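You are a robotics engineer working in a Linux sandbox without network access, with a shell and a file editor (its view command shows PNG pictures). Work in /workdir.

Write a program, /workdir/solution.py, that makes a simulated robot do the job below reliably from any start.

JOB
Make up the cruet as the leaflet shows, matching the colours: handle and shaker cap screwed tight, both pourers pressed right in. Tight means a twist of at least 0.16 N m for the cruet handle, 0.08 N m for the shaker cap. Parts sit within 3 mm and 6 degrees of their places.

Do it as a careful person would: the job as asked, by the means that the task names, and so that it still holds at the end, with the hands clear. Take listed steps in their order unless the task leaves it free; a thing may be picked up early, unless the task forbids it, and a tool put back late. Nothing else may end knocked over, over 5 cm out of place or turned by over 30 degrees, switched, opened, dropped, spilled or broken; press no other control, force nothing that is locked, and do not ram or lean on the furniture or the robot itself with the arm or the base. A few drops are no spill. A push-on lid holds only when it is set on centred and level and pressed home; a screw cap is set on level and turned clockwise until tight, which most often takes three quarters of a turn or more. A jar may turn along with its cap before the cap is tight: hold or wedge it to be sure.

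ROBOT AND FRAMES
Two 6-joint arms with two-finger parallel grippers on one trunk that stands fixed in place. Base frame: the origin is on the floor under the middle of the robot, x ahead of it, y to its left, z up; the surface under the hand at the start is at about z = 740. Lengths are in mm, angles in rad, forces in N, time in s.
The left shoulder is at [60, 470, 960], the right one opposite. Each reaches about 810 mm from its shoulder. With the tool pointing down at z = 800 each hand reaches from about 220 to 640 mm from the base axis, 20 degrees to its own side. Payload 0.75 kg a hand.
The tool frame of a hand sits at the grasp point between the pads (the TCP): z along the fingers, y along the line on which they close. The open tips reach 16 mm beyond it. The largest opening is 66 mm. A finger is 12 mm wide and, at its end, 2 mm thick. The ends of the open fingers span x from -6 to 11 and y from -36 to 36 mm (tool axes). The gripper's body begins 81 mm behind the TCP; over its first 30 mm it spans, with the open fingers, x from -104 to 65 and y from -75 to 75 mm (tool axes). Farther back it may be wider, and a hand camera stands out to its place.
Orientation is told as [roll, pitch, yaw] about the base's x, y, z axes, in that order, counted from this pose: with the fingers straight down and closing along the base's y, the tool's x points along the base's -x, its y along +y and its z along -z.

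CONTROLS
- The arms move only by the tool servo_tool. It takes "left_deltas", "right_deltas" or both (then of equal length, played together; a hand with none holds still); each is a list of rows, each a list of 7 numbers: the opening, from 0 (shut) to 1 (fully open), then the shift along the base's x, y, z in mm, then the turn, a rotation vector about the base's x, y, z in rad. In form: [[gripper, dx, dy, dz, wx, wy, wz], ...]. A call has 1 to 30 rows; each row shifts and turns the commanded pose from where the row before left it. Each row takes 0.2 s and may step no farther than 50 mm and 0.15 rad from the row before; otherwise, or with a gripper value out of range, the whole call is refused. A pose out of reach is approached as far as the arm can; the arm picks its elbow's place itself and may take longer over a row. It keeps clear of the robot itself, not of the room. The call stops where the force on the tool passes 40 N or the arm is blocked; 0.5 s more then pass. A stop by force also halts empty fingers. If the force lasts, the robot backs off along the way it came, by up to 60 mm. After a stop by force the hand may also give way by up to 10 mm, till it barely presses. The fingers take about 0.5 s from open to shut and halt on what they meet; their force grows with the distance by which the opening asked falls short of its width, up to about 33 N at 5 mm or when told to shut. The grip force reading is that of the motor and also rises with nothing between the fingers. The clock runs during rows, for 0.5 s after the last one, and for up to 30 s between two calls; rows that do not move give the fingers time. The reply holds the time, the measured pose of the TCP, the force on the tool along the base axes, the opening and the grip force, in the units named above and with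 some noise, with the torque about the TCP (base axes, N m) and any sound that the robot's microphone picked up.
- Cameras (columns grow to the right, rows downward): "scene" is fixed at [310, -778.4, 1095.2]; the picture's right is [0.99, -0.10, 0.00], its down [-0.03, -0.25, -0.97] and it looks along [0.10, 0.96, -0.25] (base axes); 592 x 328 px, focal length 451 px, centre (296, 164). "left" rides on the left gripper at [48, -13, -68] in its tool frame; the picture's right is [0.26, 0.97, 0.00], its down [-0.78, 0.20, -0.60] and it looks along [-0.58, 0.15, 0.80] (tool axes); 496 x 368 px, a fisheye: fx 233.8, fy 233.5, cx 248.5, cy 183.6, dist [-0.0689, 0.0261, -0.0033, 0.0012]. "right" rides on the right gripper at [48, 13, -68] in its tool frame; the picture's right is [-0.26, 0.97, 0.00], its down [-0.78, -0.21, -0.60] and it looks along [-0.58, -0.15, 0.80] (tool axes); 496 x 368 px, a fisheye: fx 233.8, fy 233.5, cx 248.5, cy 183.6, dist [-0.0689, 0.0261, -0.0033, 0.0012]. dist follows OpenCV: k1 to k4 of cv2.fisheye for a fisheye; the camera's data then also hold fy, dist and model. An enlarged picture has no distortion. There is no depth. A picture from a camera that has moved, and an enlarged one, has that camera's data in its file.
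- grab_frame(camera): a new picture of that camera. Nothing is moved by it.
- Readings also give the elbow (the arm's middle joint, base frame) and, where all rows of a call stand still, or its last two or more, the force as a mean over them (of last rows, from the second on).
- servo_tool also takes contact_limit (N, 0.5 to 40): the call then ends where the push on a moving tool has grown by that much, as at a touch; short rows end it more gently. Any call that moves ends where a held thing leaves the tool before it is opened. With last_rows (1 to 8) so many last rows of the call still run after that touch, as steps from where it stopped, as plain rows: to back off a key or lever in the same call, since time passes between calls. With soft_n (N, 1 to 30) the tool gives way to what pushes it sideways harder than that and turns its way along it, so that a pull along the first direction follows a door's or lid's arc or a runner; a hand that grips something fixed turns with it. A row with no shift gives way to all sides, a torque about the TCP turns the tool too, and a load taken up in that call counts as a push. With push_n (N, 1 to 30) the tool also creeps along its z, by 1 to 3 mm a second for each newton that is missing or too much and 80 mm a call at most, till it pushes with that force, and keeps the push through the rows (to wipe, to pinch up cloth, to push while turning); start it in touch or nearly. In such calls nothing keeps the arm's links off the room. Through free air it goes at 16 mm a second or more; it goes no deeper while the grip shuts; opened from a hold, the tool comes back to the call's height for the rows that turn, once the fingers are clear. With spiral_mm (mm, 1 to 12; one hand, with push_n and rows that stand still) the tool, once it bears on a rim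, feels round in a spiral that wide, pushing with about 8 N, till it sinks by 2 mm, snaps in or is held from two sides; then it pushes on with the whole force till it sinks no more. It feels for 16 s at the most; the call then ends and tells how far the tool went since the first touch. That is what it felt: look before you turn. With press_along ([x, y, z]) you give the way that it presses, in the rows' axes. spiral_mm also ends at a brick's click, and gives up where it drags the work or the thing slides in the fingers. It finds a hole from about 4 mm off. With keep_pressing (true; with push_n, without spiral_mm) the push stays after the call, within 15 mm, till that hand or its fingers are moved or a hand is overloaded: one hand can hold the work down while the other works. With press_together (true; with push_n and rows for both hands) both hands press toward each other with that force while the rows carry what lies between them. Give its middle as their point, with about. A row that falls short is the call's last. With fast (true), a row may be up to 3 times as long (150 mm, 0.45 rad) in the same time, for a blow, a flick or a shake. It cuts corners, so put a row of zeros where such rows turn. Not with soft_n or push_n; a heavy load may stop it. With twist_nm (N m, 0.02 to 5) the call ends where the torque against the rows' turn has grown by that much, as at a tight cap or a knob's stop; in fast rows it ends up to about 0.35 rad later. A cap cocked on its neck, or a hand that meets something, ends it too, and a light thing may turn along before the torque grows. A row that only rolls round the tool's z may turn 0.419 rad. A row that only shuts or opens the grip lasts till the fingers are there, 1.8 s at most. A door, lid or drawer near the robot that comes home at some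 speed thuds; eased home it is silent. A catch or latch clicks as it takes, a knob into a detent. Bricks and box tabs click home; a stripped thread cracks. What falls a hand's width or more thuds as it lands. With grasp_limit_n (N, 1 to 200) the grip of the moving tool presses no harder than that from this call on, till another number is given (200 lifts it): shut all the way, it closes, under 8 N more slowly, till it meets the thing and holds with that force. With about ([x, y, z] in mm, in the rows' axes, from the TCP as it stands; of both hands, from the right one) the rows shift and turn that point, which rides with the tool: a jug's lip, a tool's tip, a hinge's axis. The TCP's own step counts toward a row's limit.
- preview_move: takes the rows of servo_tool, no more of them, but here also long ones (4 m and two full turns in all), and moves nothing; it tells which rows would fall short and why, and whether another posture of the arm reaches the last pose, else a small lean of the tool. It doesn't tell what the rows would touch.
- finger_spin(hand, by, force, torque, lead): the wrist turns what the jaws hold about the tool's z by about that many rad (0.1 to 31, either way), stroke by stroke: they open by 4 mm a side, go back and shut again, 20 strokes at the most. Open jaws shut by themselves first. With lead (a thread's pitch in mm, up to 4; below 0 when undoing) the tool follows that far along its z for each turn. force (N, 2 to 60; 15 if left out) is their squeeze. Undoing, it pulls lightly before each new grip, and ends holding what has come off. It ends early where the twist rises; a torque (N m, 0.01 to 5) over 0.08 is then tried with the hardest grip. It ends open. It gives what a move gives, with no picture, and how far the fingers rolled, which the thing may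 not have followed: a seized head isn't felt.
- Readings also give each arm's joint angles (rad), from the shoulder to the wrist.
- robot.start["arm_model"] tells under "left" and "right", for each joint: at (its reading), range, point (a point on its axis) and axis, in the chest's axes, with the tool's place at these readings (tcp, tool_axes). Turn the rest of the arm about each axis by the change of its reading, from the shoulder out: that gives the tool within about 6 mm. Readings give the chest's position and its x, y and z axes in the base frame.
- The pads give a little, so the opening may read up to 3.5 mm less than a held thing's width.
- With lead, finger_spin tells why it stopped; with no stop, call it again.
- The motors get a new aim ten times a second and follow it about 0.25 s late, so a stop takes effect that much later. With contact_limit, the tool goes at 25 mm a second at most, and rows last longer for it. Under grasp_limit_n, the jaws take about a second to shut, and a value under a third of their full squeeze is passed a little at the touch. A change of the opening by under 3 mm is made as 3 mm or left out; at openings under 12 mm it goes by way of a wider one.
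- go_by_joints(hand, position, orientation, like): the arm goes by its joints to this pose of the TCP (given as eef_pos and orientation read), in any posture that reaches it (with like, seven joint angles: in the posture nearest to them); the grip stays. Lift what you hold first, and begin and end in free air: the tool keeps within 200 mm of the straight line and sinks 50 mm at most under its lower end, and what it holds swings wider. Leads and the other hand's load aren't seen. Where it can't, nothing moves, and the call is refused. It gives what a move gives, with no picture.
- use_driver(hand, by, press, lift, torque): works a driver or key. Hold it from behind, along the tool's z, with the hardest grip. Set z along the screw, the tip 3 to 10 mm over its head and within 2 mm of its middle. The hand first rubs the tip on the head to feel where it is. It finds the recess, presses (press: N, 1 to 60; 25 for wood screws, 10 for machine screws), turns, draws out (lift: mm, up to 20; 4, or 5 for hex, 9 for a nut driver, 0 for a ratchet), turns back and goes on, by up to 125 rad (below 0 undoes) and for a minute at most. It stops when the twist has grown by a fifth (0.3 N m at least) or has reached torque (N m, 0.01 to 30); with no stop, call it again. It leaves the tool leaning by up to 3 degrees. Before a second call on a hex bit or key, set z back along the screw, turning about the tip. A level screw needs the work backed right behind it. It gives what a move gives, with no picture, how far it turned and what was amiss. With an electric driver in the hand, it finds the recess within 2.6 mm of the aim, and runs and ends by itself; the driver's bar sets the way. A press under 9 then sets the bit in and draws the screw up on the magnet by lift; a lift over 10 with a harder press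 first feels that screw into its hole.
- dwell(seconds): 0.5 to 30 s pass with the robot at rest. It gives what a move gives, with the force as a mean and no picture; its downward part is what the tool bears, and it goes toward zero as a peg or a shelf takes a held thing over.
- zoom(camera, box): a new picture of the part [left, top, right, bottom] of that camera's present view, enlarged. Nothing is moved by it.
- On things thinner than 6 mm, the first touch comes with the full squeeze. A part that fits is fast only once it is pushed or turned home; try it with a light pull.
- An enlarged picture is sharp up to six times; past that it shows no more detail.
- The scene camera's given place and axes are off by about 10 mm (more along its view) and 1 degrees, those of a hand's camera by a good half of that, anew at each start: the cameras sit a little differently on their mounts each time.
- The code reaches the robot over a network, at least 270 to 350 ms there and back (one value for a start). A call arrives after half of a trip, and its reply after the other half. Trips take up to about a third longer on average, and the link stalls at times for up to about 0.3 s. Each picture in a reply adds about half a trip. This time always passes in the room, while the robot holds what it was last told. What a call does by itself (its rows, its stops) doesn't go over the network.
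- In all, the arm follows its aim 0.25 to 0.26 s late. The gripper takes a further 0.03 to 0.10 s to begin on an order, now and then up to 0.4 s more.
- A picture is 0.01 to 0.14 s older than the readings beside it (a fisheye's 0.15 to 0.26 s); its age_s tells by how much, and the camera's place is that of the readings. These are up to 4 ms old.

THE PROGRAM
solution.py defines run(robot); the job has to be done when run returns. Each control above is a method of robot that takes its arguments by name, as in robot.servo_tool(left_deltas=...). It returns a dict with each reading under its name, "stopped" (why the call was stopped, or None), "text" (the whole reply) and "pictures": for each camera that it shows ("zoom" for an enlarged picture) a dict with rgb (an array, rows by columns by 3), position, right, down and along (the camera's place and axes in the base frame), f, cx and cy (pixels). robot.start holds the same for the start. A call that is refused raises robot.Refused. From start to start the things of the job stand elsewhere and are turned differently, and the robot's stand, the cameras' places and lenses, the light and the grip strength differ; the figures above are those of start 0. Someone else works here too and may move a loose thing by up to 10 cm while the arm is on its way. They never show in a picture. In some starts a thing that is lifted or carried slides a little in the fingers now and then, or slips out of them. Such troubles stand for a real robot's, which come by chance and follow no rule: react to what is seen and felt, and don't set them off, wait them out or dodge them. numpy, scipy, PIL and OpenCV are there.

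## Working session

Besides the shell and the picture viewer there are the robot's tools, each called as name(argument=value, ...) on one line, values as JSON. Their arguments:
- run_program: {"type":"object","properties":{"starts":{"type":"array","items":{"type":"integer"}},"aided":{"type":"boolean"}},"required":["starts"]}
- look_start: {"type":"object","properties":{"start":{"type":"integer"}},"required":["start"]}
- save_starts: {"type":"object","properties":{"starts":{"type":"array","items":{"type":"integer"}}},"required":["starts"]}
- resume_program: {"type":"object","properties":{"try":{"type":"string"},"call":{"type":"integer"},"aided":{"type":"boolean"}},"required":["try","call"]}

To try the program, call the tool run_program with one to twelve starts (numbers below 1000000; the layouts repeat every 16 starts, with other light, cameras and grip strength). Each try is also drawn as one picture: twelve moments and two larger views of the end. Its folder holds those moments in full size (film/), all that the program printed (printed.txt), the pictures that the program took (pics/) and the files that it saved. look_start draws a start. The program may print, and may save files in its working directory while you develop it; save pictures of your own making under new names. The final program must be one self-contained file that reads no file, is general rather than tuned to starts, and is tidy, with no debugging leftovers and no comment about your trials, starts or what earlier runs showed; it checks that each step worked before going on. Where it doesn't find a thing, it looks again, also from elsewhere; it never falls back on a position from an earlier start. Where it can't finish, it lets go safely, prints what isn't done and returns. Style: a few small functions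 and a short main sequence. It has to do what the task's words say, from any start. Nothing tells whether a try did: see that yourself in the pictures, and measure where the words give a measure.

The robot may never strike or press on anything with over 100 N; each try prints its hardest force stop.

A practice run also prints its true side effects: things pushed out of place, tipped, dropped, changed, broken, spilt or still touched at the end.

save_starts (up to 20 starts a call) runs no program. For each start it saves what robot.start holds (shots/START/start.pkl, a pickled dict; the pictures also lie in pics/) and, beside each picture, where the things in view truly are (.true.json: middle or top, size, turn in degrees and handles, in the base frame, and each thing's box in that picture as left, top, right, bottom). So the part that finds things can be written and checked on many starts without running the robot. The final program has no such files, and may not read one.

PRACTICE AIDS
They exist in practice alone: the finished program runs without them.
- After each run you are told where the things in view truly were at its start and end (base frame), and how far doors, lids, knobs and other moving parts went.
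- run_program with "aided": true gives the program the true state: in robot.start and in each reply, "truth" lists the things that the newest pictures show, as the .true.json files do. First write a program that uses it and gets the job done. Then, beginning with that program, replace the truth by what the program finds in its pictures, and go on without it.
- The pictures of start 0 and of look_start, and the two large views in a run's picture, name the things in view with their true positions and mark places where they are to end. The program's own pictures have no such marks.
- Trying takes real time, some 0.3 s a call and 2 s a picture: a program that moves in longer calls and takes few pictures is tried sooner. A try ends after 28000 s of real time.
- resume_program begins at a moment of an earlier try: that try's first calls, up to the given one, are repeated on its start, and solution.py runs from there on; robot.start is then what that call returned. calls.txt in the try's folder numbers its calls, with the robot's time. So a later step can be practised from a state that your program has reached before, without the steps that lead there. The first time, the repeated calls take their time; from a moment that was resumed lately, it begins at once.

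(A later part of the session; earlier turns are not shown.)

```bash
cd /workdir && awk '/MARK mounted handle/{p=1} /MARK done handle/{p=0} p' runs/037_start66/log.txt | grep -E "stroke|twisted|wound|STOP|off seat|# (at|done)|Trouble" | cut -c1-170 | tail -22; echo; awk '/MARK mounted red pourer/{p=1} /MARK done red/{p=0} p' runs/037_start73/log.txt | grep -E "stroke|push|press|STOP|off seat|# (at|done)|Trouble|!!" | cut -c1-150
```

```text
  stroke left 0.0 150 270
  # at handle err [0.8 0.6 0.5] tilt 0.3 0 true 368 28 841 yaw 129
  twisted 90.0 [-2.7  4.9  3. ] [-0.01 -0.21  0.07]
  stroke left 0.0 150 270
  # at handle err [0.7 0.5 0.9] tilt 0.3 0 true 369 28 840 yaw -141
  STOP 215 stopped in row 17 (left hand): the torque grew by the amount asked; the commanded pose is now the measured one
  twisted 101.0 [-1.   2.9 -0.4] [-0.01 -0.07 -0.3 ]
  stroke left 0.0 150 270
  # at handle err [0.6 0.3 1.8] tilt 0.1 0 true 369 27 839 yaw -39
  STOP 235 stopped in row 3 (left hand): the torque grew by the amount asked; the commanded pose is now the measured one
  twisted -10.0 [ 2.2 -1.1  1.5] [ 0.01  0.04 -0.38]
  wound [-4.4  5.7 10.6] [-0.13 -0.22  0.34]
  # done handle err [0.4 0.2 2. ] tilt 0.3 0 true 369 27 839 yaw -39
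  off seat handle 0.0 1.5 0.0
Trouble: the handle isn't right home
  stroke left 0.0 170 270
  # at handle err [0.7 0.4 1.4] tilt 0.3 0 true 369 27 839 yaw -39
  STOP 291 stopped in row 3 (left hand): the torque grew by the amount asked; the commanded pose is now the measured one
  twisted -8.0 [ 1.  -0.3 -0.1] [ 0.05 -0.07 -0.31]
  wound [-4.8  7.3 10.3] [-0.03 -0.15  0.27]
  # done handle err [0.3 2.1 0.2] tilt 1.0 0 true 369 27 839 yaw -37
  off seat handle 3.5 -0.2 1.1

  stroke right -20.0 260 160
  # at red pou err [ 0.1 -0.7  0.4] tilt 1.0 2 true 379 -83 881 yaw -82
   push 12 [ 0.  -0.8 25.7] [ 0.5  4.3 12.1] red p [378 -83 880] y-81 t2
   push 16 [ 0.  -0.2 25.1] [ 4.   7.6 15.5] red p [378 -83 880] y-81 t2
  !! 598 heard: snap
   push 20 [ 1.1 -1.5 21.3] [ 3.7  8.9 16.8] red p [380 -84 876] y-81 t1
   push 24 [ 1.3 -1.8 21.1] [ 1.6  5.9 19.6] red p [380 -85 876] y-81 t1
   push 28 [ 2.1 -2.5 21.2] [-8.3 -1.5 21. ] red p [381 -85 876] y-81 t1
   push 32 [ 2.8 -2.1 20.4] [-1.   5.3 24.4] red p [381 -85 876] y-81 t1
   push 36 [ 3.1 -1.6 19.5] [ 0.5  7.5 29. ] red p [381 -85 876] y-81 t1
  pressed 36 [True] [ 0.5  7.5 29. ]
  stroke right -25.0 260 160
  # at red pou err [-0.4 -1.7 -0.2] tilt 0.4 0 true 379 -84 876 yaw -81
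   push 12 [ 2.  -1.3 22. ] [ 4.3  6.6 11.1] red p [382 -86 877] y-82 t1
   push 16 [ 1.7 -1.2 21.7] [-2.2  3.1 13.4] red p [382 -86 877] y-82 t1
   push 20 [ 2.1 -1.  21.4] [ 1.4  6.  17.3] red p [382 -86 877] y-82 t1
   push 24 [ 2.2 -1.1 21. ] [-0.8  5.3 22.3] red p [382 -86 877] y-83 t2
   push 28 [ 2.5 -1.5 20.7] [-1.3  6.5 26.4] red p [382 -86 877] y-83 t2
   push 32 [ 2.8 -1.5 20.5] [-0.4  8.4 31. ] red p [383 -86 877] y-83 t2
  pressed 32 [True, False] [-0.4  8.4 31. ]
  # done red pou err [-0.9  0.2 -0.3] tilt 0.5 2 true 381 -84 877 yaw -82
  off seat red pourer 0.9 1.4 0.3
Trouble: the red pourer isn't right home
  stroke right -25.0 260 160
  # at red pou err [-1.5 -0.1 -1.5] tilt 0.5 2 true 381 -84 877 yaw -82
   push 12 [-0.1  0.2 20.6] [3.1 7.2 9.4] red p [381 -85 877] y-85 t1
   push 16 [ 0.   0.1 20.4] [ 3.9  8.1 14. ] red p [381 -85 877] y-85 t1
   push 20 [ 0.2 -0.1 20.2] [-1.4  5.  15.7] red p [381 -85 877] y-85 t1
   push 24 [ 0.6 -0.2 20. ] [-8.2  0.4 17. ] red p [382 -85 877] y-85 t1
   push 28 [ 1.5 -0.3 19.3] [-1.9  6.5 22.5] red p [383 -86 877] y-85 t1
   push 32 [ 1.5 -0.6 18.6] [ 3.8 10.6 28.9] red p [382 -86 877] y-85 t1
   push 36 [ 2.4 -0.8 15.4] [-0.2  8.6 27.9] red p [383 -86 877] y-85 t1
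   push 40 [ 3.5 -1.5  7.2] [-0.5  9.1 22.1] red p [382 -86 877] y-87 t1
   push 44 [ 3.4 -1.3  4.5] [-1.2  8.9 25.9] red p [382 -86 877] y-86 t1
   push 48 [ 3.8 -1.1  4.1] [ 2.2 12.2 32.8] red p [382 -86 877] y-86 t1
  pressed 48 [False] [ 2.2 12.2 32.8]
  stroke right -15.0 250 140
  # at red pou err [-0.4 -0.  -1.6] tilt 0.4 1 true 383 -82 877 yaw -87
   push 12 [-0.3  0.5 20.4] [ 4.8  6.4 15.8] red p [382 -83 876] y-86 t1
   push 16 [-0.2  0.2 20. ] [-1.9  1.5 18.4] red p [383 -83 876] y-85 t0
   push 20 [-0.1 -0.1 20. ] [ 2.7  6.3 22.7] red p [383 -83 876] y-85 t0
   push 24 [ 0.3 -0.  19.6] [ 1.7  6.2 27.7] red p [383 -83 876] y-85 t0
   push 28 [ 0.4 -0.1 19.4] [ 0.3  6.2 30.9] red p [383 -83 876] y-85 t0
   push 32 [ 0.6 -0.1 19.2] [ 2.   8.  34.7] red p [383 -83 876] y-85 t0
  pressed 32 [False, False] [ 2.   8.  34.7]
  stroke right -15.0 250 140
  # at red pou err [-0.5  0.5 -1.2] tilt 0.4 0 true 383 -83 876 yaw -84
   push 12 [ 0.1  0.2 19.5] [-0.7  2.2 15.1] red p [383 -83 876] y-83 t0
   push 16 [ 0.4  0.1 19.4] [-0.5  4.9 17.5] red p [383 -83 876] y-83 t0
   push 20 [ 0.8  0.2 19.2] [ 0.7  5.3 23.6] red p [383 -83 876] y-82 t0
   push 24 [ 0.7  0.2 19.2] [-1.1  4.4 28. ] red p [383 -83 876] y-82 t0
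   push 28 [ 1.1  0.3 19.1] [ 0.   5.9 30.5] red p [383 -83 876] y-82 t0
   push 32 [ 1.2  0.2 18.9] [-1.7  4.2 34.8] red p [383 -83 876] y-82 t1
  pressed 32 [False, False, False] [-1.7  4.2 34.8]
  # done red pou err [-0.2 -0.1  0.4] tilt 1.3 0 true 383 -83 876 yaw -82
  off seat red pourer 0.3 1.5 0.4
Trouble: the red pourer isn't right home
  stroke right -15.0 250 140
  # at red pou err [-0.4  0.3 -0.3] tilt 0.8 0 true 383 -83 876 yaw -82
   push 12 [ 0.1  0.3 21.7] [-1.2  0.6 16.6] red p [383 -83 876] y-80 t0
   push 16 [ 0.3  0.2 21.4] [-5.7 -1.7 18.4] red p [383 -84 876] y-80 t0
   push 20 [ 0.8  0.1 21. ] [ 3.2  6.2 24.4] red p [383 -84 876] y-80 t0
   push 24 [ 0.9 -0.2 20.7] [-0.9  3.4 24.5] red p [383 -84 876] y-79 t0
   push 28 [ 1.4 -0.1 19.9] [-0.6  4.4 30.1] red p [384 -84 876] y-79 t0
   push 32 [ 1.4 -0.3 19.7] [-0.1  6.7 32.1] red p [384 -84 876] y-79 t0
  STOP 823 stopped in row 1 (right hand): the force on the tool passed its limit at 40 N (the readings are from after the stop); the commanded pose is
   push 36 [ 1.5 -0.3 20.6] [-1.4 -2.1  0.5] red p [384 -84 876] y-78 t1
  pressed 36 [False] [-1.4 -2.1  0.5]
  stroke right -20.0 260 160
  # at red pou err [-0.5 -0.2 -1.1] tilt 0.2 0 true 383 -84 876 yaw -78
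   push 12 [ 0.8  0.8 22.2] [ 4.4  7.3 12.6] red p [384 -84 876] y-82 t1
   push 16 [ 0.7  0.7 21.9] [ 3.3  6.6 15.5] red p [384 -84 876] y-82 t1
   push 20 [ 0.8  0.6 22. ] [ 2.   6.5 17.7] red p [384 -84 876] y-82 t1
   push 24 [ 0.8  0.4 21.7] [-0.3  5.4 21.5] red p [384 -84 876] y-82 t1
   push 28 [ 1.   0.5 21.2] [-0.4  6.3 25.9] red p [384 -84 876] y-82 t2
   push 32 [ 1.2  0.5 21. ] [-1.9  4.  28.9] red p [385 -84 876] y-82 t2
   push 36 [ 1.5  0.7 20.7] [ 3.1 11.5 36.7] red p [385 -84 876] y-81 t2
  pressed 36 [False, False] [ 3.1 11.5 36.7]
  stroke right -20.0 260 160
  # at red pou err [-0.4 -0.2 -1.2] tilt 0.9 2 true 384 -82 877 yaw -81
   push 12 [ 0.7  0.9 22.2] [ 0.8  3.3 14.6] red p [384 -82 876] y-80 t1
   push 16 [ 1.   0.6 21.9] [ 0.4  4.3 17.8] red p [384 -82 876] y-80 t1
   push 20 [ 1.8  0.6 21.7] [ 0.9  4.8 21.9] red p [385 -83 876] y-80 t1
   push 24 [ 2.1  0.2 21.2] [-4.2  0.2 25.6] red p [385 -83 876] y-80 t1
   push 28 [ 2.3  0.5 21. ] [ 1.9  7.  31.6] red p [385 -83 876] y-80 t1
   push 32 [ 2.3  0.5 20.8] [-1.2  4.6 36.2] red p [386 -83 876] y-80 t1
  pressed 32 [False, False, False] [-1.2  4.6 36.2]
  # done red pou err [ 1.2 -1.6  0.9] tilt 1.4 1 true 384 -83 876 yaw -82
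  off seat red pourer 2.2 1.6 1.2
```

```bash
cd /workdir && for s in 70 67; do grep -B11 "Trouble: missed" runs/037_start$s/log.txt | grep -v -E "stock|route" | cut -c1-170; done; grep -B8 -A6 "STOP.*40 N" runs/037_start78/log.txt | cut -c1-150; grep -c blocked runs/037*/log.txt | tr '\n' ' '
```

```text
  # done green p err [ 0.4 -0.1  0.4] tilt 0.3 1 true 444 141 876 yaw 19
  off seat green pourer 0.2 0.0 0.1
MARK done green pourer call 473 t 858.2
 fetch red pourer 0.0
 pick red pourer right 14 tilt 80.0
  look 479 redpou 0.71
  look 481 redpou 0.56 redpou*3 0.60 redpou*8 0.60
  # at red pou err [1.  0.5 0.3] tilt 88.8 90 true 557 0 751 yaw 21
  gap 16.3 33.2 [-11.5 -10.3   2.6]
Trouble: missed the red pourer
--
 fetch red pourer 0.0
 pick red pourer right 14 tilt 80.0
  look 527 redpou 0.60 redpou*3 0.61 redpou*8 0.61
  look 529 redpou 0.61 redpou*3 0.61 redpou*8 0.59
  # at red pou err [1.1 0.2 0.3] tilt 88.8 90 true 559 1 751 yaw 12
  gap 17.5 32.3 [-4.5 -4.9  1.9]
Trouble: missed the red pourer
  off seat vinegar bottle 0.3 0.1 0.3
MARK done vinegar bottle call 418 t 817.1
 fetch green pourer 1.41
 pick green pourer left 14 tilt -60.0
  look 424 greenp 0.77
  look 426 greenp 0.71
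  # at green p err [ 1.8  1.  -0.1] tilt 87.5 90 true 525 177 751 yaw 95
  gap 18.9 23.2 [-3.2  1.6  2.7]
Trouble: missed the green pourer
  look 631 stand 0.71 vinegar 0.77 redpou 0.73
  # at red pou err [ 0.3 -0.2  0.9] tilt 0.4 0 true 384 56 876 yaw -88
  gap 21.6 25.9 [3.3 2.4 2.8]
   push 12 [ 0.  -0.7 21. ] [-4.2 -1.7 13.1] red p [384  54 876] y-87 t1
   push 16 [ 0.4 -1.3 20.8] [ 1.6  4.1 19.8] red p [384  54 876] y-87 t1
   push 20 [ 0.6 -2.3 20.7] [ 5.6 11.1 22.9] red p [384  53 876] y-86 t2
   push 24 [ 0.2 -3.6 19.8] [ 0.2  3.8 27.5] red p [384  52 876] y-86 t2
   push 28 [ 0.6 -4.5 18.7] [ 3.1  9.3 31.3] red p [385  51 876] y-86 t3
  STOP 650 stopped in row 1 (right hand): the force on the tool passed its limit at 40 N (the readings are from after the stop); the commanded pose is
   push 32 [ 0.2 -4.7 19.3] [-4.2 -4.7  1.1] red p [384  51 877] y-86 t3
  pressed 32 [False, False] [-4.2 -4.7  1.1]
  stroke right -20.0 190 90
  route 0.2 2 1 85
  look 657 stand 0.74 vinegar 0.71 redpou 0.78
  look 659 stand 0.73 vinegar 0.76 redpou 0.74
runs/037_start65/log.txt:0 runs/037_start66/log.txt:0 runs/037_start67/log.txt:0 runs/037_start68/log.txt:0 runs/037_start69/log.txt:0 runs/037_start70/log.txt:0 runs/037_start72/log.txt:0 runs/037_start73/log.txt:0 runs/037_start75/log.txt:0 runs/037_start76/log.txt:0 runs/037_start78/log.txt:0 runs/037_start79/log.txt:1 
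```

```bash
cd /workdir; wc -l src/*; cat src/a_geom.py src/b_belief.py src/c_shapes.py
```

```text
   95 src/a_geom.py
  106 src/b_belief.py
  250 src/c_shapes.py
  304 src/d_vision.py
  147 src/e_arm.py
  219 src/f_plan.py
  376 src/g_steps.py
    8 src/z_run.py
 1505 total
"""Makes up the cruet in the leaflet's order.

The hand cameras find the parts by colour and outline. One filter keeps the parts' poses together with
the arms' and cameras' errors, so every picture also calibrates the robot. Lengths are in mm.
"""
import contextlib
import itertools

import cv2
import numpy as np
from numpy.linalg import inv, norm
from scipy.ndimage import distance_transform_edt, map_coordinates
from scipy.sparse.csgraph import dijkstra
from scipy.spatial import ConvexHull
from scipy.spatial.distance import cdist
from scipy.spatial.transform import Rotation

X, Y, Z = np.eye(3)
TABLE = 740.0
RANDOM = np.random.default_rng(0)


class Trouble(Exception):
    """A step did not work."""


class NoWay(Trouble):
    """A move was not begun, for want of room."""


# ---------------------------------------------------------------- poses (4x4, alone or in stacks)

def pose(turn=(0, 0, 0), at=(0, 0, 0)):
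    turn, at = np.broadcast_arrays(np.asarray(turn, float), np.asarray(at, float))
    T = np.zeros(turn.shape[:-1] + (4, 4))
    T[..., :3, :3] = Rotation.from_rotvec(turn.reshape(-1, 3).copy()).as_matrix().reshape(turn.shape + (3,))
    T[..., :3, 3], T[..., 3, 3] = at, 1
    return T


def about(axis, angle):
    return pose(np.multiply.outer(angle, axis))


def shift(at):
    return pose(at=at)


def carry(T, points):
    return points @ T[..., :3, :3].swapaxes(-1, -2) + T[..., None, :3, 3]


def difference(A, B):
    """The shift and the turn that lead from pose A to pose B."""
    return np.r_[B[:3, 3] - A[:3, 3], Rotation.from_matrix(B[:3, :3] @ A[:3, :3].T).as_rotvec()]


def twists(T):
    """Small shifts and turns in the axes of T, as twists about the base's origin."""
    R = T[:3, :3]
    return np.block([[R, np.cross(T[:3, 3], R.T).T], [0 * R, R]])


DOWN = about(Y, np.pi)

# ---------------------------------------------------------------- the arm's geometry

AXES = np.array([Z, Y, Y, Z, Y, Z])
LINKS = shift([[0, 0, 0], [59.55, 0, 300], [0, 0, 300], [0, 0, 0], [0, 0, 0], [0, 0, 199.8]])
LOWEST = np.array([-3.05, -1.81, 0.5, -3.05, 0.2, -3.05])
HIGHEST = np.array([3.05, 1.22, 3.10, 3.05, 2.19, 3.05])


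def chain(shoulder, q):
    """The poses of the six joints and of the tool."""
    T, frames = shift(shoulder), []
    for i in range(6):
        frames.append(T @ about(AXES[i], q[..., i]))
        T = frames[-1] @ LINKS[i]
    return frames + [T]


def joints_for(shoulder, T):
    """Joint angles for tool poses; nan where out of reach."""
    w = T[..., :3, 3] - 199.8 * T[..., :3, 2] - shoulder
    upper, fore, crook = np.hypot(59.55, 300), 300, np.arctan2(59.55, 300)
    cosine = ((w ** 2).sum(-1) - upper ** 2 - fore ** 2) / (2 * upper * fore)
    bend = np.arccos(np.clip(cosine, -1, 1))
    heading = np.arctan2(w[..., 1], w[..., 0])
    lean = (np.arctan2(norm(w[..., :2], axis=-1), w[..., 2])
            - np.arctan2(fore * np.sin(bend), upper + fore * np.cos(bend)))
    M = about(Y, -lean - bend) @ about(Z, -heading) @ T
    q = np.stack([heading, lean - crook, bend + crook, np.arctan2(M[..., 1, 2], M[..., 0, 2]),
                  np.arccos(np.clip(M[..., 2, 2], -1, 1)), np.arctan2(M[..., 2, 1], -M[..., 2, 0])], -1)
    return np.where((np.abs(cosine) < 1)[..., None], q, np.nan)

# ---------------------------------------------------------------- what is known, and how well

class Belief:
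    """All uncertain numbers and their covariance."""

    def __init__(self):
        self.x, self.cov = np.zeros(0), np.zeros((0, 0))

    def add(self, spread):
        part = slice(len(self.x), len(self.x) + 6)
        self.x, self.cov = np.pad(self.x, (0, 6)), np.pad(self.cov, (0, 6))
        self.loosen(part, spread)
        return part

    def loosen(self, part, spread, keep=1.0):
        self.x[part] *= keep
        self.cov[part] *= np.reshape(keep, (-1, 1))
        self.cov[:, part] *= keep
        self.cov[part, part] += np.diag(np.square(spread))

    def learn(self, H, miss, spread):
        gain = self.cov @ H.T @ inv(H @ self.cov @ H.T + np.diag(np.square(spread)))
        self.x, self.cov = self.x + gain @ miss, self.cov - gain @ H @ self.cov


BELIEF = Belief()


def loose(along, up=None, tilt=0.0, spin=0.0):
    return np.array([along, along, along if up is None else up, tilt, tilt, spin])


class Frame:
    """A pose on a parent frame, uncertain in the parent's axes; it turns about its point `hub`."""
    hub = np.zeros(3)

    def __init__(self, parent=None, local=np.eye(4), spread=loose(0)):
        self.parent, self.local, self.part = parent, local, BELIEF.add(spread)

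    def base(self):
        return self.parent.pose() if self.parent else np.eye(4)

    def pose(self):
        x, at = BELIEF.x[self.part], carry(self.local, self.hub[None])[0]
        return self.base() @ pose(x[3:], at + x[:3]) @ shift(-at) @ self.local

    def pivot(self):
        return twists(self.base() @ shift(carry(self.local, self.hub[None])[0] + BELIEF.x[self.part][:3]))

    def sway(self):
        """How the pose moves with each number of the belief."""
        J = self.parent.sway() if self.parent else np.zeros((6, len(BELIEF.x)))
        J[:, self.part] += self.pivot()
        return J

    def put(self, parent, T, spread):
        """Begins anew at the pose T."""
        self.parent, self.local = parent, inv(parent.pose()) @ T
        BELIEF.loosen(self.part, spread, keep=0)

    def attach(self, parent, spread):
        """Rides on another parent from now on."""
        T, J = self.pose(), self.sway() - parent.sway()
        self.parent, self.local = parent, inv(parent.pose()) @ T
        BELIEF.x[self.part] = 0
        G = np.eye(len(BELIEF.x))
        G[self.part] = inv(self.pivot()) @ J
        BELIEF.cov = G @ BELIEF.cov @ G.T
        BELIEF.loosen(self.part, spread)


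FLOOR = Frame(None, shift(TABLE * Z), loose(0, 3))


class Hand:
    """The tool's frame: the joint readings with their fixed errors and their changing play."""
    PLAY = np.array([2, 2, 2.5, 3, 3, 3]) / 1000

    def __init__(self, shoulder):
        self.shoulder, self.q = shoulder, np.zeros(6)
        self.offset, self.play = BELIEF.add([0.03] * 6), BELIEF.add(self.PLAY)

    def read(self, q):
        keep = np.exp(-0.02 - 3 * np.abs(q - self.q).max())
        BELIEF.loosen(self.play, self.PLAY * np.sqrt(1 - keep ** 2), keep)
        self.q = q

    def error(self):
        return BELIEF.x[self.offset] + BELIEF.x[self.play]

    def pose(self):
        return chain(self.shoulder, self.q + self.error())[-1]

    def screws(self):
        frames = chain(self.shoulder, self.q + self.error())
        return np.transpose([twists(T)[:, 3:] @ axis for T, axis in zip(frames, AXES)])

    def jacobian(self):
        """The TCP's shift and turn for each joint."""
        return twists(shift(-self.pose()[:3, 3])) @ self.screws()

    def sway(self):
        J = np.zeros((6, len(BELIEF.x)))
        J[:, self.offset] = J[:, self.play] = self.screws()
        return J

# ---------------------------------------------------------------- shapes

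SPINS = about(Z, np.radians(np.arange(0, 360, 10)))  # grasps differ by their spin about a thing's axis
TILTS = np.radians(np.arange(-150, 151, 5))  # and by their tilt from it


def strew(corners, step):
    """Points along the lines between pairs of corners, and the line of each."""
    run = corners[:, 1] - corners[:, 0]
    count = np.ceil(norm(run, axis=1) / step).astype(int)
    line = np.repeat(np.arange(len(run)), count)
    share = np.concatenate([(np.arange(n) + 0.5) / n for n in count])
    return corners[line, 0] + run[line] * share[:, None], line


def ring_points(r, z, angle):
    return np.stack(np.broadcast_arrays(r * np.cos(angle), r * np.sin(angle), z), -1)


class Lathe:
    """A turned piece of one colour. Its profile of (radius, height) runs anticlockwise; no rim shows at the height `faint`."""

    def __init__(self, colour, profile, at=(0, 0, 0), stretch=1, faint=None):
        self.colour, self.profile, self.faint = colour, np.array(profile, float), faint
        self.place = shift(at) @ np.diag([stretch, 1, 1, 1])
        sides = np.stack([self.profile, np.roll(self.profile, -1, 0)], 1)
        run = sides[:, 1] - sides[:, 0]
        self.normal = run[:, ::-1] * [1, -1] / norm(run, axis=1)[:, None]
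        self.marks, self.side = strew(sides, 2.5)
        angle = np.arange(24) * np.pi / 12
        self.corners = carry(self.place, ring_points(*self.profile.T[..., None], angle).reshape(-1, 3))

        width, height = (2 * self.profile.max(0) + [100, 200]).astype(int)
        inside = cv2.fillPoly(np.zeros((height, width), np.uint8), [np.int32(2 * self.profile + [0, 100])], 1)
        self.table = (distance_transform_edt(1 - inside) - distance_transform_edt(inside) + inside) / 2

        area = self.marks[:, 0] * (self.normal[self.side] > -0.5).all(1)
        some = np.searchsorted(np.cumsum(area) / area.sum(), (np.arange(24) + 0.5) / 24)
        angle = 2.4 * np.arange(24)
        self.spots = carry(self.place, ring_points(*self.marks[some].T, angle))
        self.spot_normals = ring_points(*self.normal[self.side[some]].T, angle)

    def distance(self, points):
        p = carry(inv(self.place), points)
        where = [2 * p[..., 2] + 100, 2 * np.hypot(p[..., 0], p[..., 1])]
        return map_coordinates(self.table, where, order=1, mode="nearest")

    def outline(self, eye):
        """Points on the rims and flanks that show as edges from the eye, and their directions."""
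        e = (inv(self.place) @ np.r_[eye, 1])[:3]
        far, toward = np.hypot(*e[:2]), np.arctan2(e[1], e[0])
        (r, z), (nr, nz) = self.profile.T, self.normal.T
        angle = np.linspace(0, 2 * np.pi, int(16 + 1.2 * r.max()), endpoint=False)
        facing = np.outer(nr, far * np.cos(angle)) + (nz * (e[2] - z) - nr * r)[:, None] > 0
        sharp = (self.normal * np.roll(self.normal, 1, 0)).sum(1) < 0.6
        rim = (facing != np.roll(facing, 1, 0)) | facing & sharp[:, None]
        i, k = np.nonzero(rim & ((r > 0) & (z != self.faint))[:, None])
        points, along = [ring_points(r[i], z[i], toward + angle[k])], [ring_points(1, 0, toward + angle[k] + np.pi / 2)]
        (r, z), (nr, nz) = self.marks.T, self.normal[self.side].T
        cosine = (nr * r - nz * (e[2] - z)) / (nr * far + 1e-9)
        i = (np.abs(cosine) < 1) & (nr > 0.1)
        for angle in toward + np.outer([1, -1], np.arccos(cosine[i])):
            points.append(ring_points(r[i], z[i], angle))
            along.append(ring_points(-nz[i], nr[i], angle))
        return carry(self.place, np.vstack(points)), np.vstack(along) @ self.place[:3, :3].T


class Hull:
    """A convex piece of one colour, with the lines that show as edges."""

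    def __init__(self, colour, corners, lines):
        self.colour, self.corners, self.lines = colour, np.array(corners, float), np.array(lines, float)
        self.planes = np.unique(ConvexHull(self.corners).equations.round(5), axis=0)
        self.spots = np.linspace(0.9, -0.9, 6)[:, None, None] * (self.corners - self.corners.mean(0))
        self.spots = (self.spots + self.corners.mean(0)).reshape(-1, 3)
        self.spot_normals = 0 * self.spots

    def distance(self, points):
        return (points @ self.planes[:, :3].T + self.planes[:, 3]).max(-1)

    def outline(self, eye):
        points, line = strew(self.lines, 3)
        run = self.lines[line, 1] - self.lines[line, 0]
        return points, run / norm(run, axis=1)[:, None]


def box(colour, x, y, z):
    corners = np.array(list(itertools.product((-x / 2, x / 2), (-y / 2, y / 2), (0, z))))
    return Hull(colour, corners, [(a, b) for a, b in itertools.combinations(corners, 2) if (a != b).sum() == 1])


def turned(colour, *flank, **how):
    return Lathe(colour, [(0, flank[0][1]), *flank, (0, flank[-1][1])], **how)


def ring(colour, x, y, outer):
    return Lathe(colour, [(outer - 3, 0), (outer, 0), (outer, 18), (outer - 2.5, 18)], (x, y, 14))


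def bottle(colour):
    return [turned(colour, (24, 0), (24, 38)), turned("white", (24, 38), (24, 55)),
            turned(colour, (24, 55), (24, 68), (12.5, 88), (12.5, 106), (7.5, 106), (7, 88))]


def pourer(colour):
    return [turned("black", (7, 0), (7, 15)), turned(colour, (11.5, 15), (11.5, 26), (8.5, 28)),
            turned("steel", (3.5, 28), (3.5, 45), faint=45), turned(None, (3.5, 45), (11, 60), (10, 63))]


def fingers(gap):
    blade = [(-1, 0, 16), (8, 0, 16), (-1, 2, 16), (8, 2, 16), (-23, 6, -45), (-23, 28, -45), (20, 26, -40), (19, 6, -45)]
    root = [(-23, 6, -45), (-23, 28, -45), (20, 23, -32), (30, 29, -40), (30, 29, -55), (18, 7, -56),
            *itertools.product((-21, 21), (9, 28), [-81])]
    lines = [[(6.78, 0.08, 15.63), (0.36, -0.09, 15.34)], [(-1.52, 0.18, 14.69), (-23.08, 6.15, -45.58)],
             [(8.2, 2.19, 16.78), (18.1, 22.32, -31.14)], [(17.02, 7.47, -56.18), (6.2, 7.13, -56.26)],
             [(7.76, 4.63, -28.71), (9.43, 5.79, -38.16)]]
    return [Hull("black", *[(np.array(points) + gap / 2 * Y) * [1, side, 1] for points in piece])
            for side in (1, -1) for piece in ((blade, lines[:3]), (root, lines[3:]))]


class Grip:
    """A waist of a thing: its height and width, how far the fingertips reach past it, how wide they open."""

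    def __init__(self, height, width, past, spare):
        self.waist, self.width, self.opening = height * Z, width, width + spare
        self.pinch = np.array([3.5, 0, 16 - past])
        self.tools = SPINS @ (shift(self.waist) @ about(Y, TILTS) @ DOWN @ shift(-self.pinch))[:, None]


class Thing(Frame):
    """A rigid thing made of pieces; one with no colour only takes up room. It has no parent until it is found.

    rests: the ways it may be found, each (pose over the table, height of its clearest features, step of
    the headings to try); grips: where it may be taken, the first being the one to seat it by."""

    def __init__(self, name, pieces, rests=(), *grips):
        super().__init__()
        self.name, self.rests, self.grips = name, rests, [Grip(*grip) for grip in grips]
        self.bulk, self.pieces = pieces, [piece for piece in pieces if piece.colour]
        self.hub = grips[0][0] * Z if grips else self.hub
        corners = np.vstack([piece.corners for piece in pieces])
        self.middle = (corners.min(0) + corners.max(0)) / 2
        self.size = norm(corners - self.middle, axis=1).max()
        self.skin = np.vstack([corners[::3]] + [piece.spots for piece in pieces])

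    def centre(self):
        return carry(self.pose(), self.middle[None])[0]

    def distance(self, points):
        points = carry(inv(self.pose()), points)
        found = norm(points - self.middle, axis=-1) - self.size
        near = found < 70
        found[near] = np.min([piece.distance(points[near]) for piece in self.bulk], 0)
        return found

    def hides(self, eye, points):
        """Which of the points lie behind this thing, seen from the eye."""
        back = inv(self.pose())
        eye, points = carry(back, eye[None])[0], carry(back, points)
        length = norm(points - eye, axis=1)
        ray, hidden = (points - eye) / length[:, None], np.zeros(len(points), bool)
        for piece in self.pieces:
            middle = (piece.corners.min(0) + piece.corners.max(0)) / 2
            size, near = norm(piece.corners - middle, axis=1).max() + 2, ray @ (middle - eye)
            i = ~hidden & (norm(middle - eye) ** 2 - near ** 2 < size ** 2) & (near - size < length)
            if i.any():
                steps = np.clip(near[i, None] + np.linspace(-size, size, 50), 0, length[i, None])
                depth = piece.distance(eye + ray[i, None] * steps[..., None]).min(1)
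                hidden[i] = depth < (1 if self.name == "fingers" else -0.8)
        return hidden


class Balls:
    """An arm's room, as balls."""

    def __init__(self, centres, radii):
        self.centres, self.radii = centres, radii

    def distance(self, points):
        return (cdist(points.reshape(-1, 3), self.centres) - self.radii).min(1).reshape(points.shape[:-1])

    def hides(self, eye, points):
        rays, centres = points - eye, self.centres - eye
        share = np.clip(rays @ centres.T / (rays ** 2).sum(1)[:, None], 0, 1)
        return (norm(rays[:, None] * share[..., None] - centres, axis=2) < self.radii).any(1)


def standing(features, foot=0, step=360):
    return shift(foot * Z), features, step


def lying(foot, step, rise=0.0):
    return shift(foot * Z) @ about(Y, np.pi / 2 - rise), foot + 3, step


STAND = Thing("stand", [turned("wood", (78, 0), (80, 2.5), (80, 11.5), (79.5, 13), (77.5, 14), stretch=95 / 80),
                        ring("red", 58, 0, 28), ring("green", -58, 0, 28), ring("white", 0, -50, 22),
                        ring("black", 0, 50, 20), turned("steel", (9, 14), (9, 18), (3, 18), (3, 32))],
              [standing(23, step=10)])
BLOCK = Thing("parts block", [box("pine", 170, 50, 23)], [standing(23, step=5)])
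OIL, VINEGAR = [Thing(name, bottle(colour), [standing(75), lying(24, 10)], (100, 25, 6, 14))
                for name, colour in (("oil bottle", "green"), ("vinegar bottle", "red"))]
SHAKER = Thing("salt shaker", [turned("white", (18, 0), (18, 46), (14.7, 46), (14.7, 54), (11.3, 54), (11.3, 5), faint=5)],
               [standing(52), lying(18, 12)], (39, 36, 6, 14))
CAP = Thing("shaker cap", [turned("steel", (18.5, 0), (18.5, 12), (12, 14.5), (1, 15))], [standing(11)], (11, 37, 6, 14))
PEPPER = Thing("pepper pot", [turned("black", (16, 0), (16, 51.5), (11.5, 58))],
               [standing(52), lying(16, 12)], (44, 32, 6, 14))
HANDLE = Thing("handle", [turned("steel", (7.5, 0), (7.5, 18), (5, 23), (5, 135)),
                          turned("wood", (11, 135), (15.7, 141), (15.7, 156.5), (11, 162))],
               [standing(155, foot=5), lying(7.5, 5, rise=0.055)], (151, 31, 6, 14), (112, 10, 4, 10))
GREEN_POURER, RED_POURER = [Thing(colour + " pourer", pourer(colour), [standing(33, foot=8), lying(11.5, 12)],
                                  (22, 23, 3.5, 11), (5, 14, 4, 9), (38.5, 7, 4, 9)) for colour in ("green", "red")]
THINGS = [STAND, BLOCK, OIL, VINEGAR, SHAKER, CAP, PEPPER, HANDLE, GREEN_POURER, RED_POURER]
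FITTINGS = [HANDLE, GREEN_POURER, RED_POURER]
ARMS = []


def known(*but):
    return [thing for thing in THINGS if thing.parent and thing not in but]


# where each part belongs: on what, where on it, how far it sinks in, and how much of that takes a turn or a push
SEATS = {HANDLE: (STAND, (0, 0, 18.5), 13.5, 4.5), PEPPER: (STAND, (0, 50, 14), 18, 0),
         OIL: (STAND, (-58, 0, 15), 17, 0), VINEGAR: (STAND, (58, 0, 15), 17, 0),
         GREEN_POURER: (OIL, (0, 0, 91), 15, 6), RED_POURER: (VINEGAR, (0, 0, 91), 15, 6),
         SHAKER: (STAND, (0, -50, 14), 18, 0), CAP: (SHAKER, (0, 0, 46), 8, 3)}
MOUNTED = set()


def seat(thing):
    base, at = SEATS[thing][:2]
    return base.pose() @ shift(at)


def off_seat(thing):
    """How far the thing is beside its seat, above it, and askew."""
    T = inv(seat(thing)) @ thing.pose()
    return norm(T[:2, 3]), T[2, 3], norm(T[:2, 2])


def sunk_in(thing, leaning=0.12):
    beside, above, askew = off_seat(thing)
    return beside < 7 and -4 < above < max(SEATS[thing][3], 2) + 3 and askew < leaning


def at_home(thing, slack):
    _, above, askew = off_seat(thing)
    DEBUG('  off seat', thing.name, round(_, 1), round(above, 1), round(np.degrees(askew), 1))
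    return sunk_in(thing, 0.1) and above < slack
```

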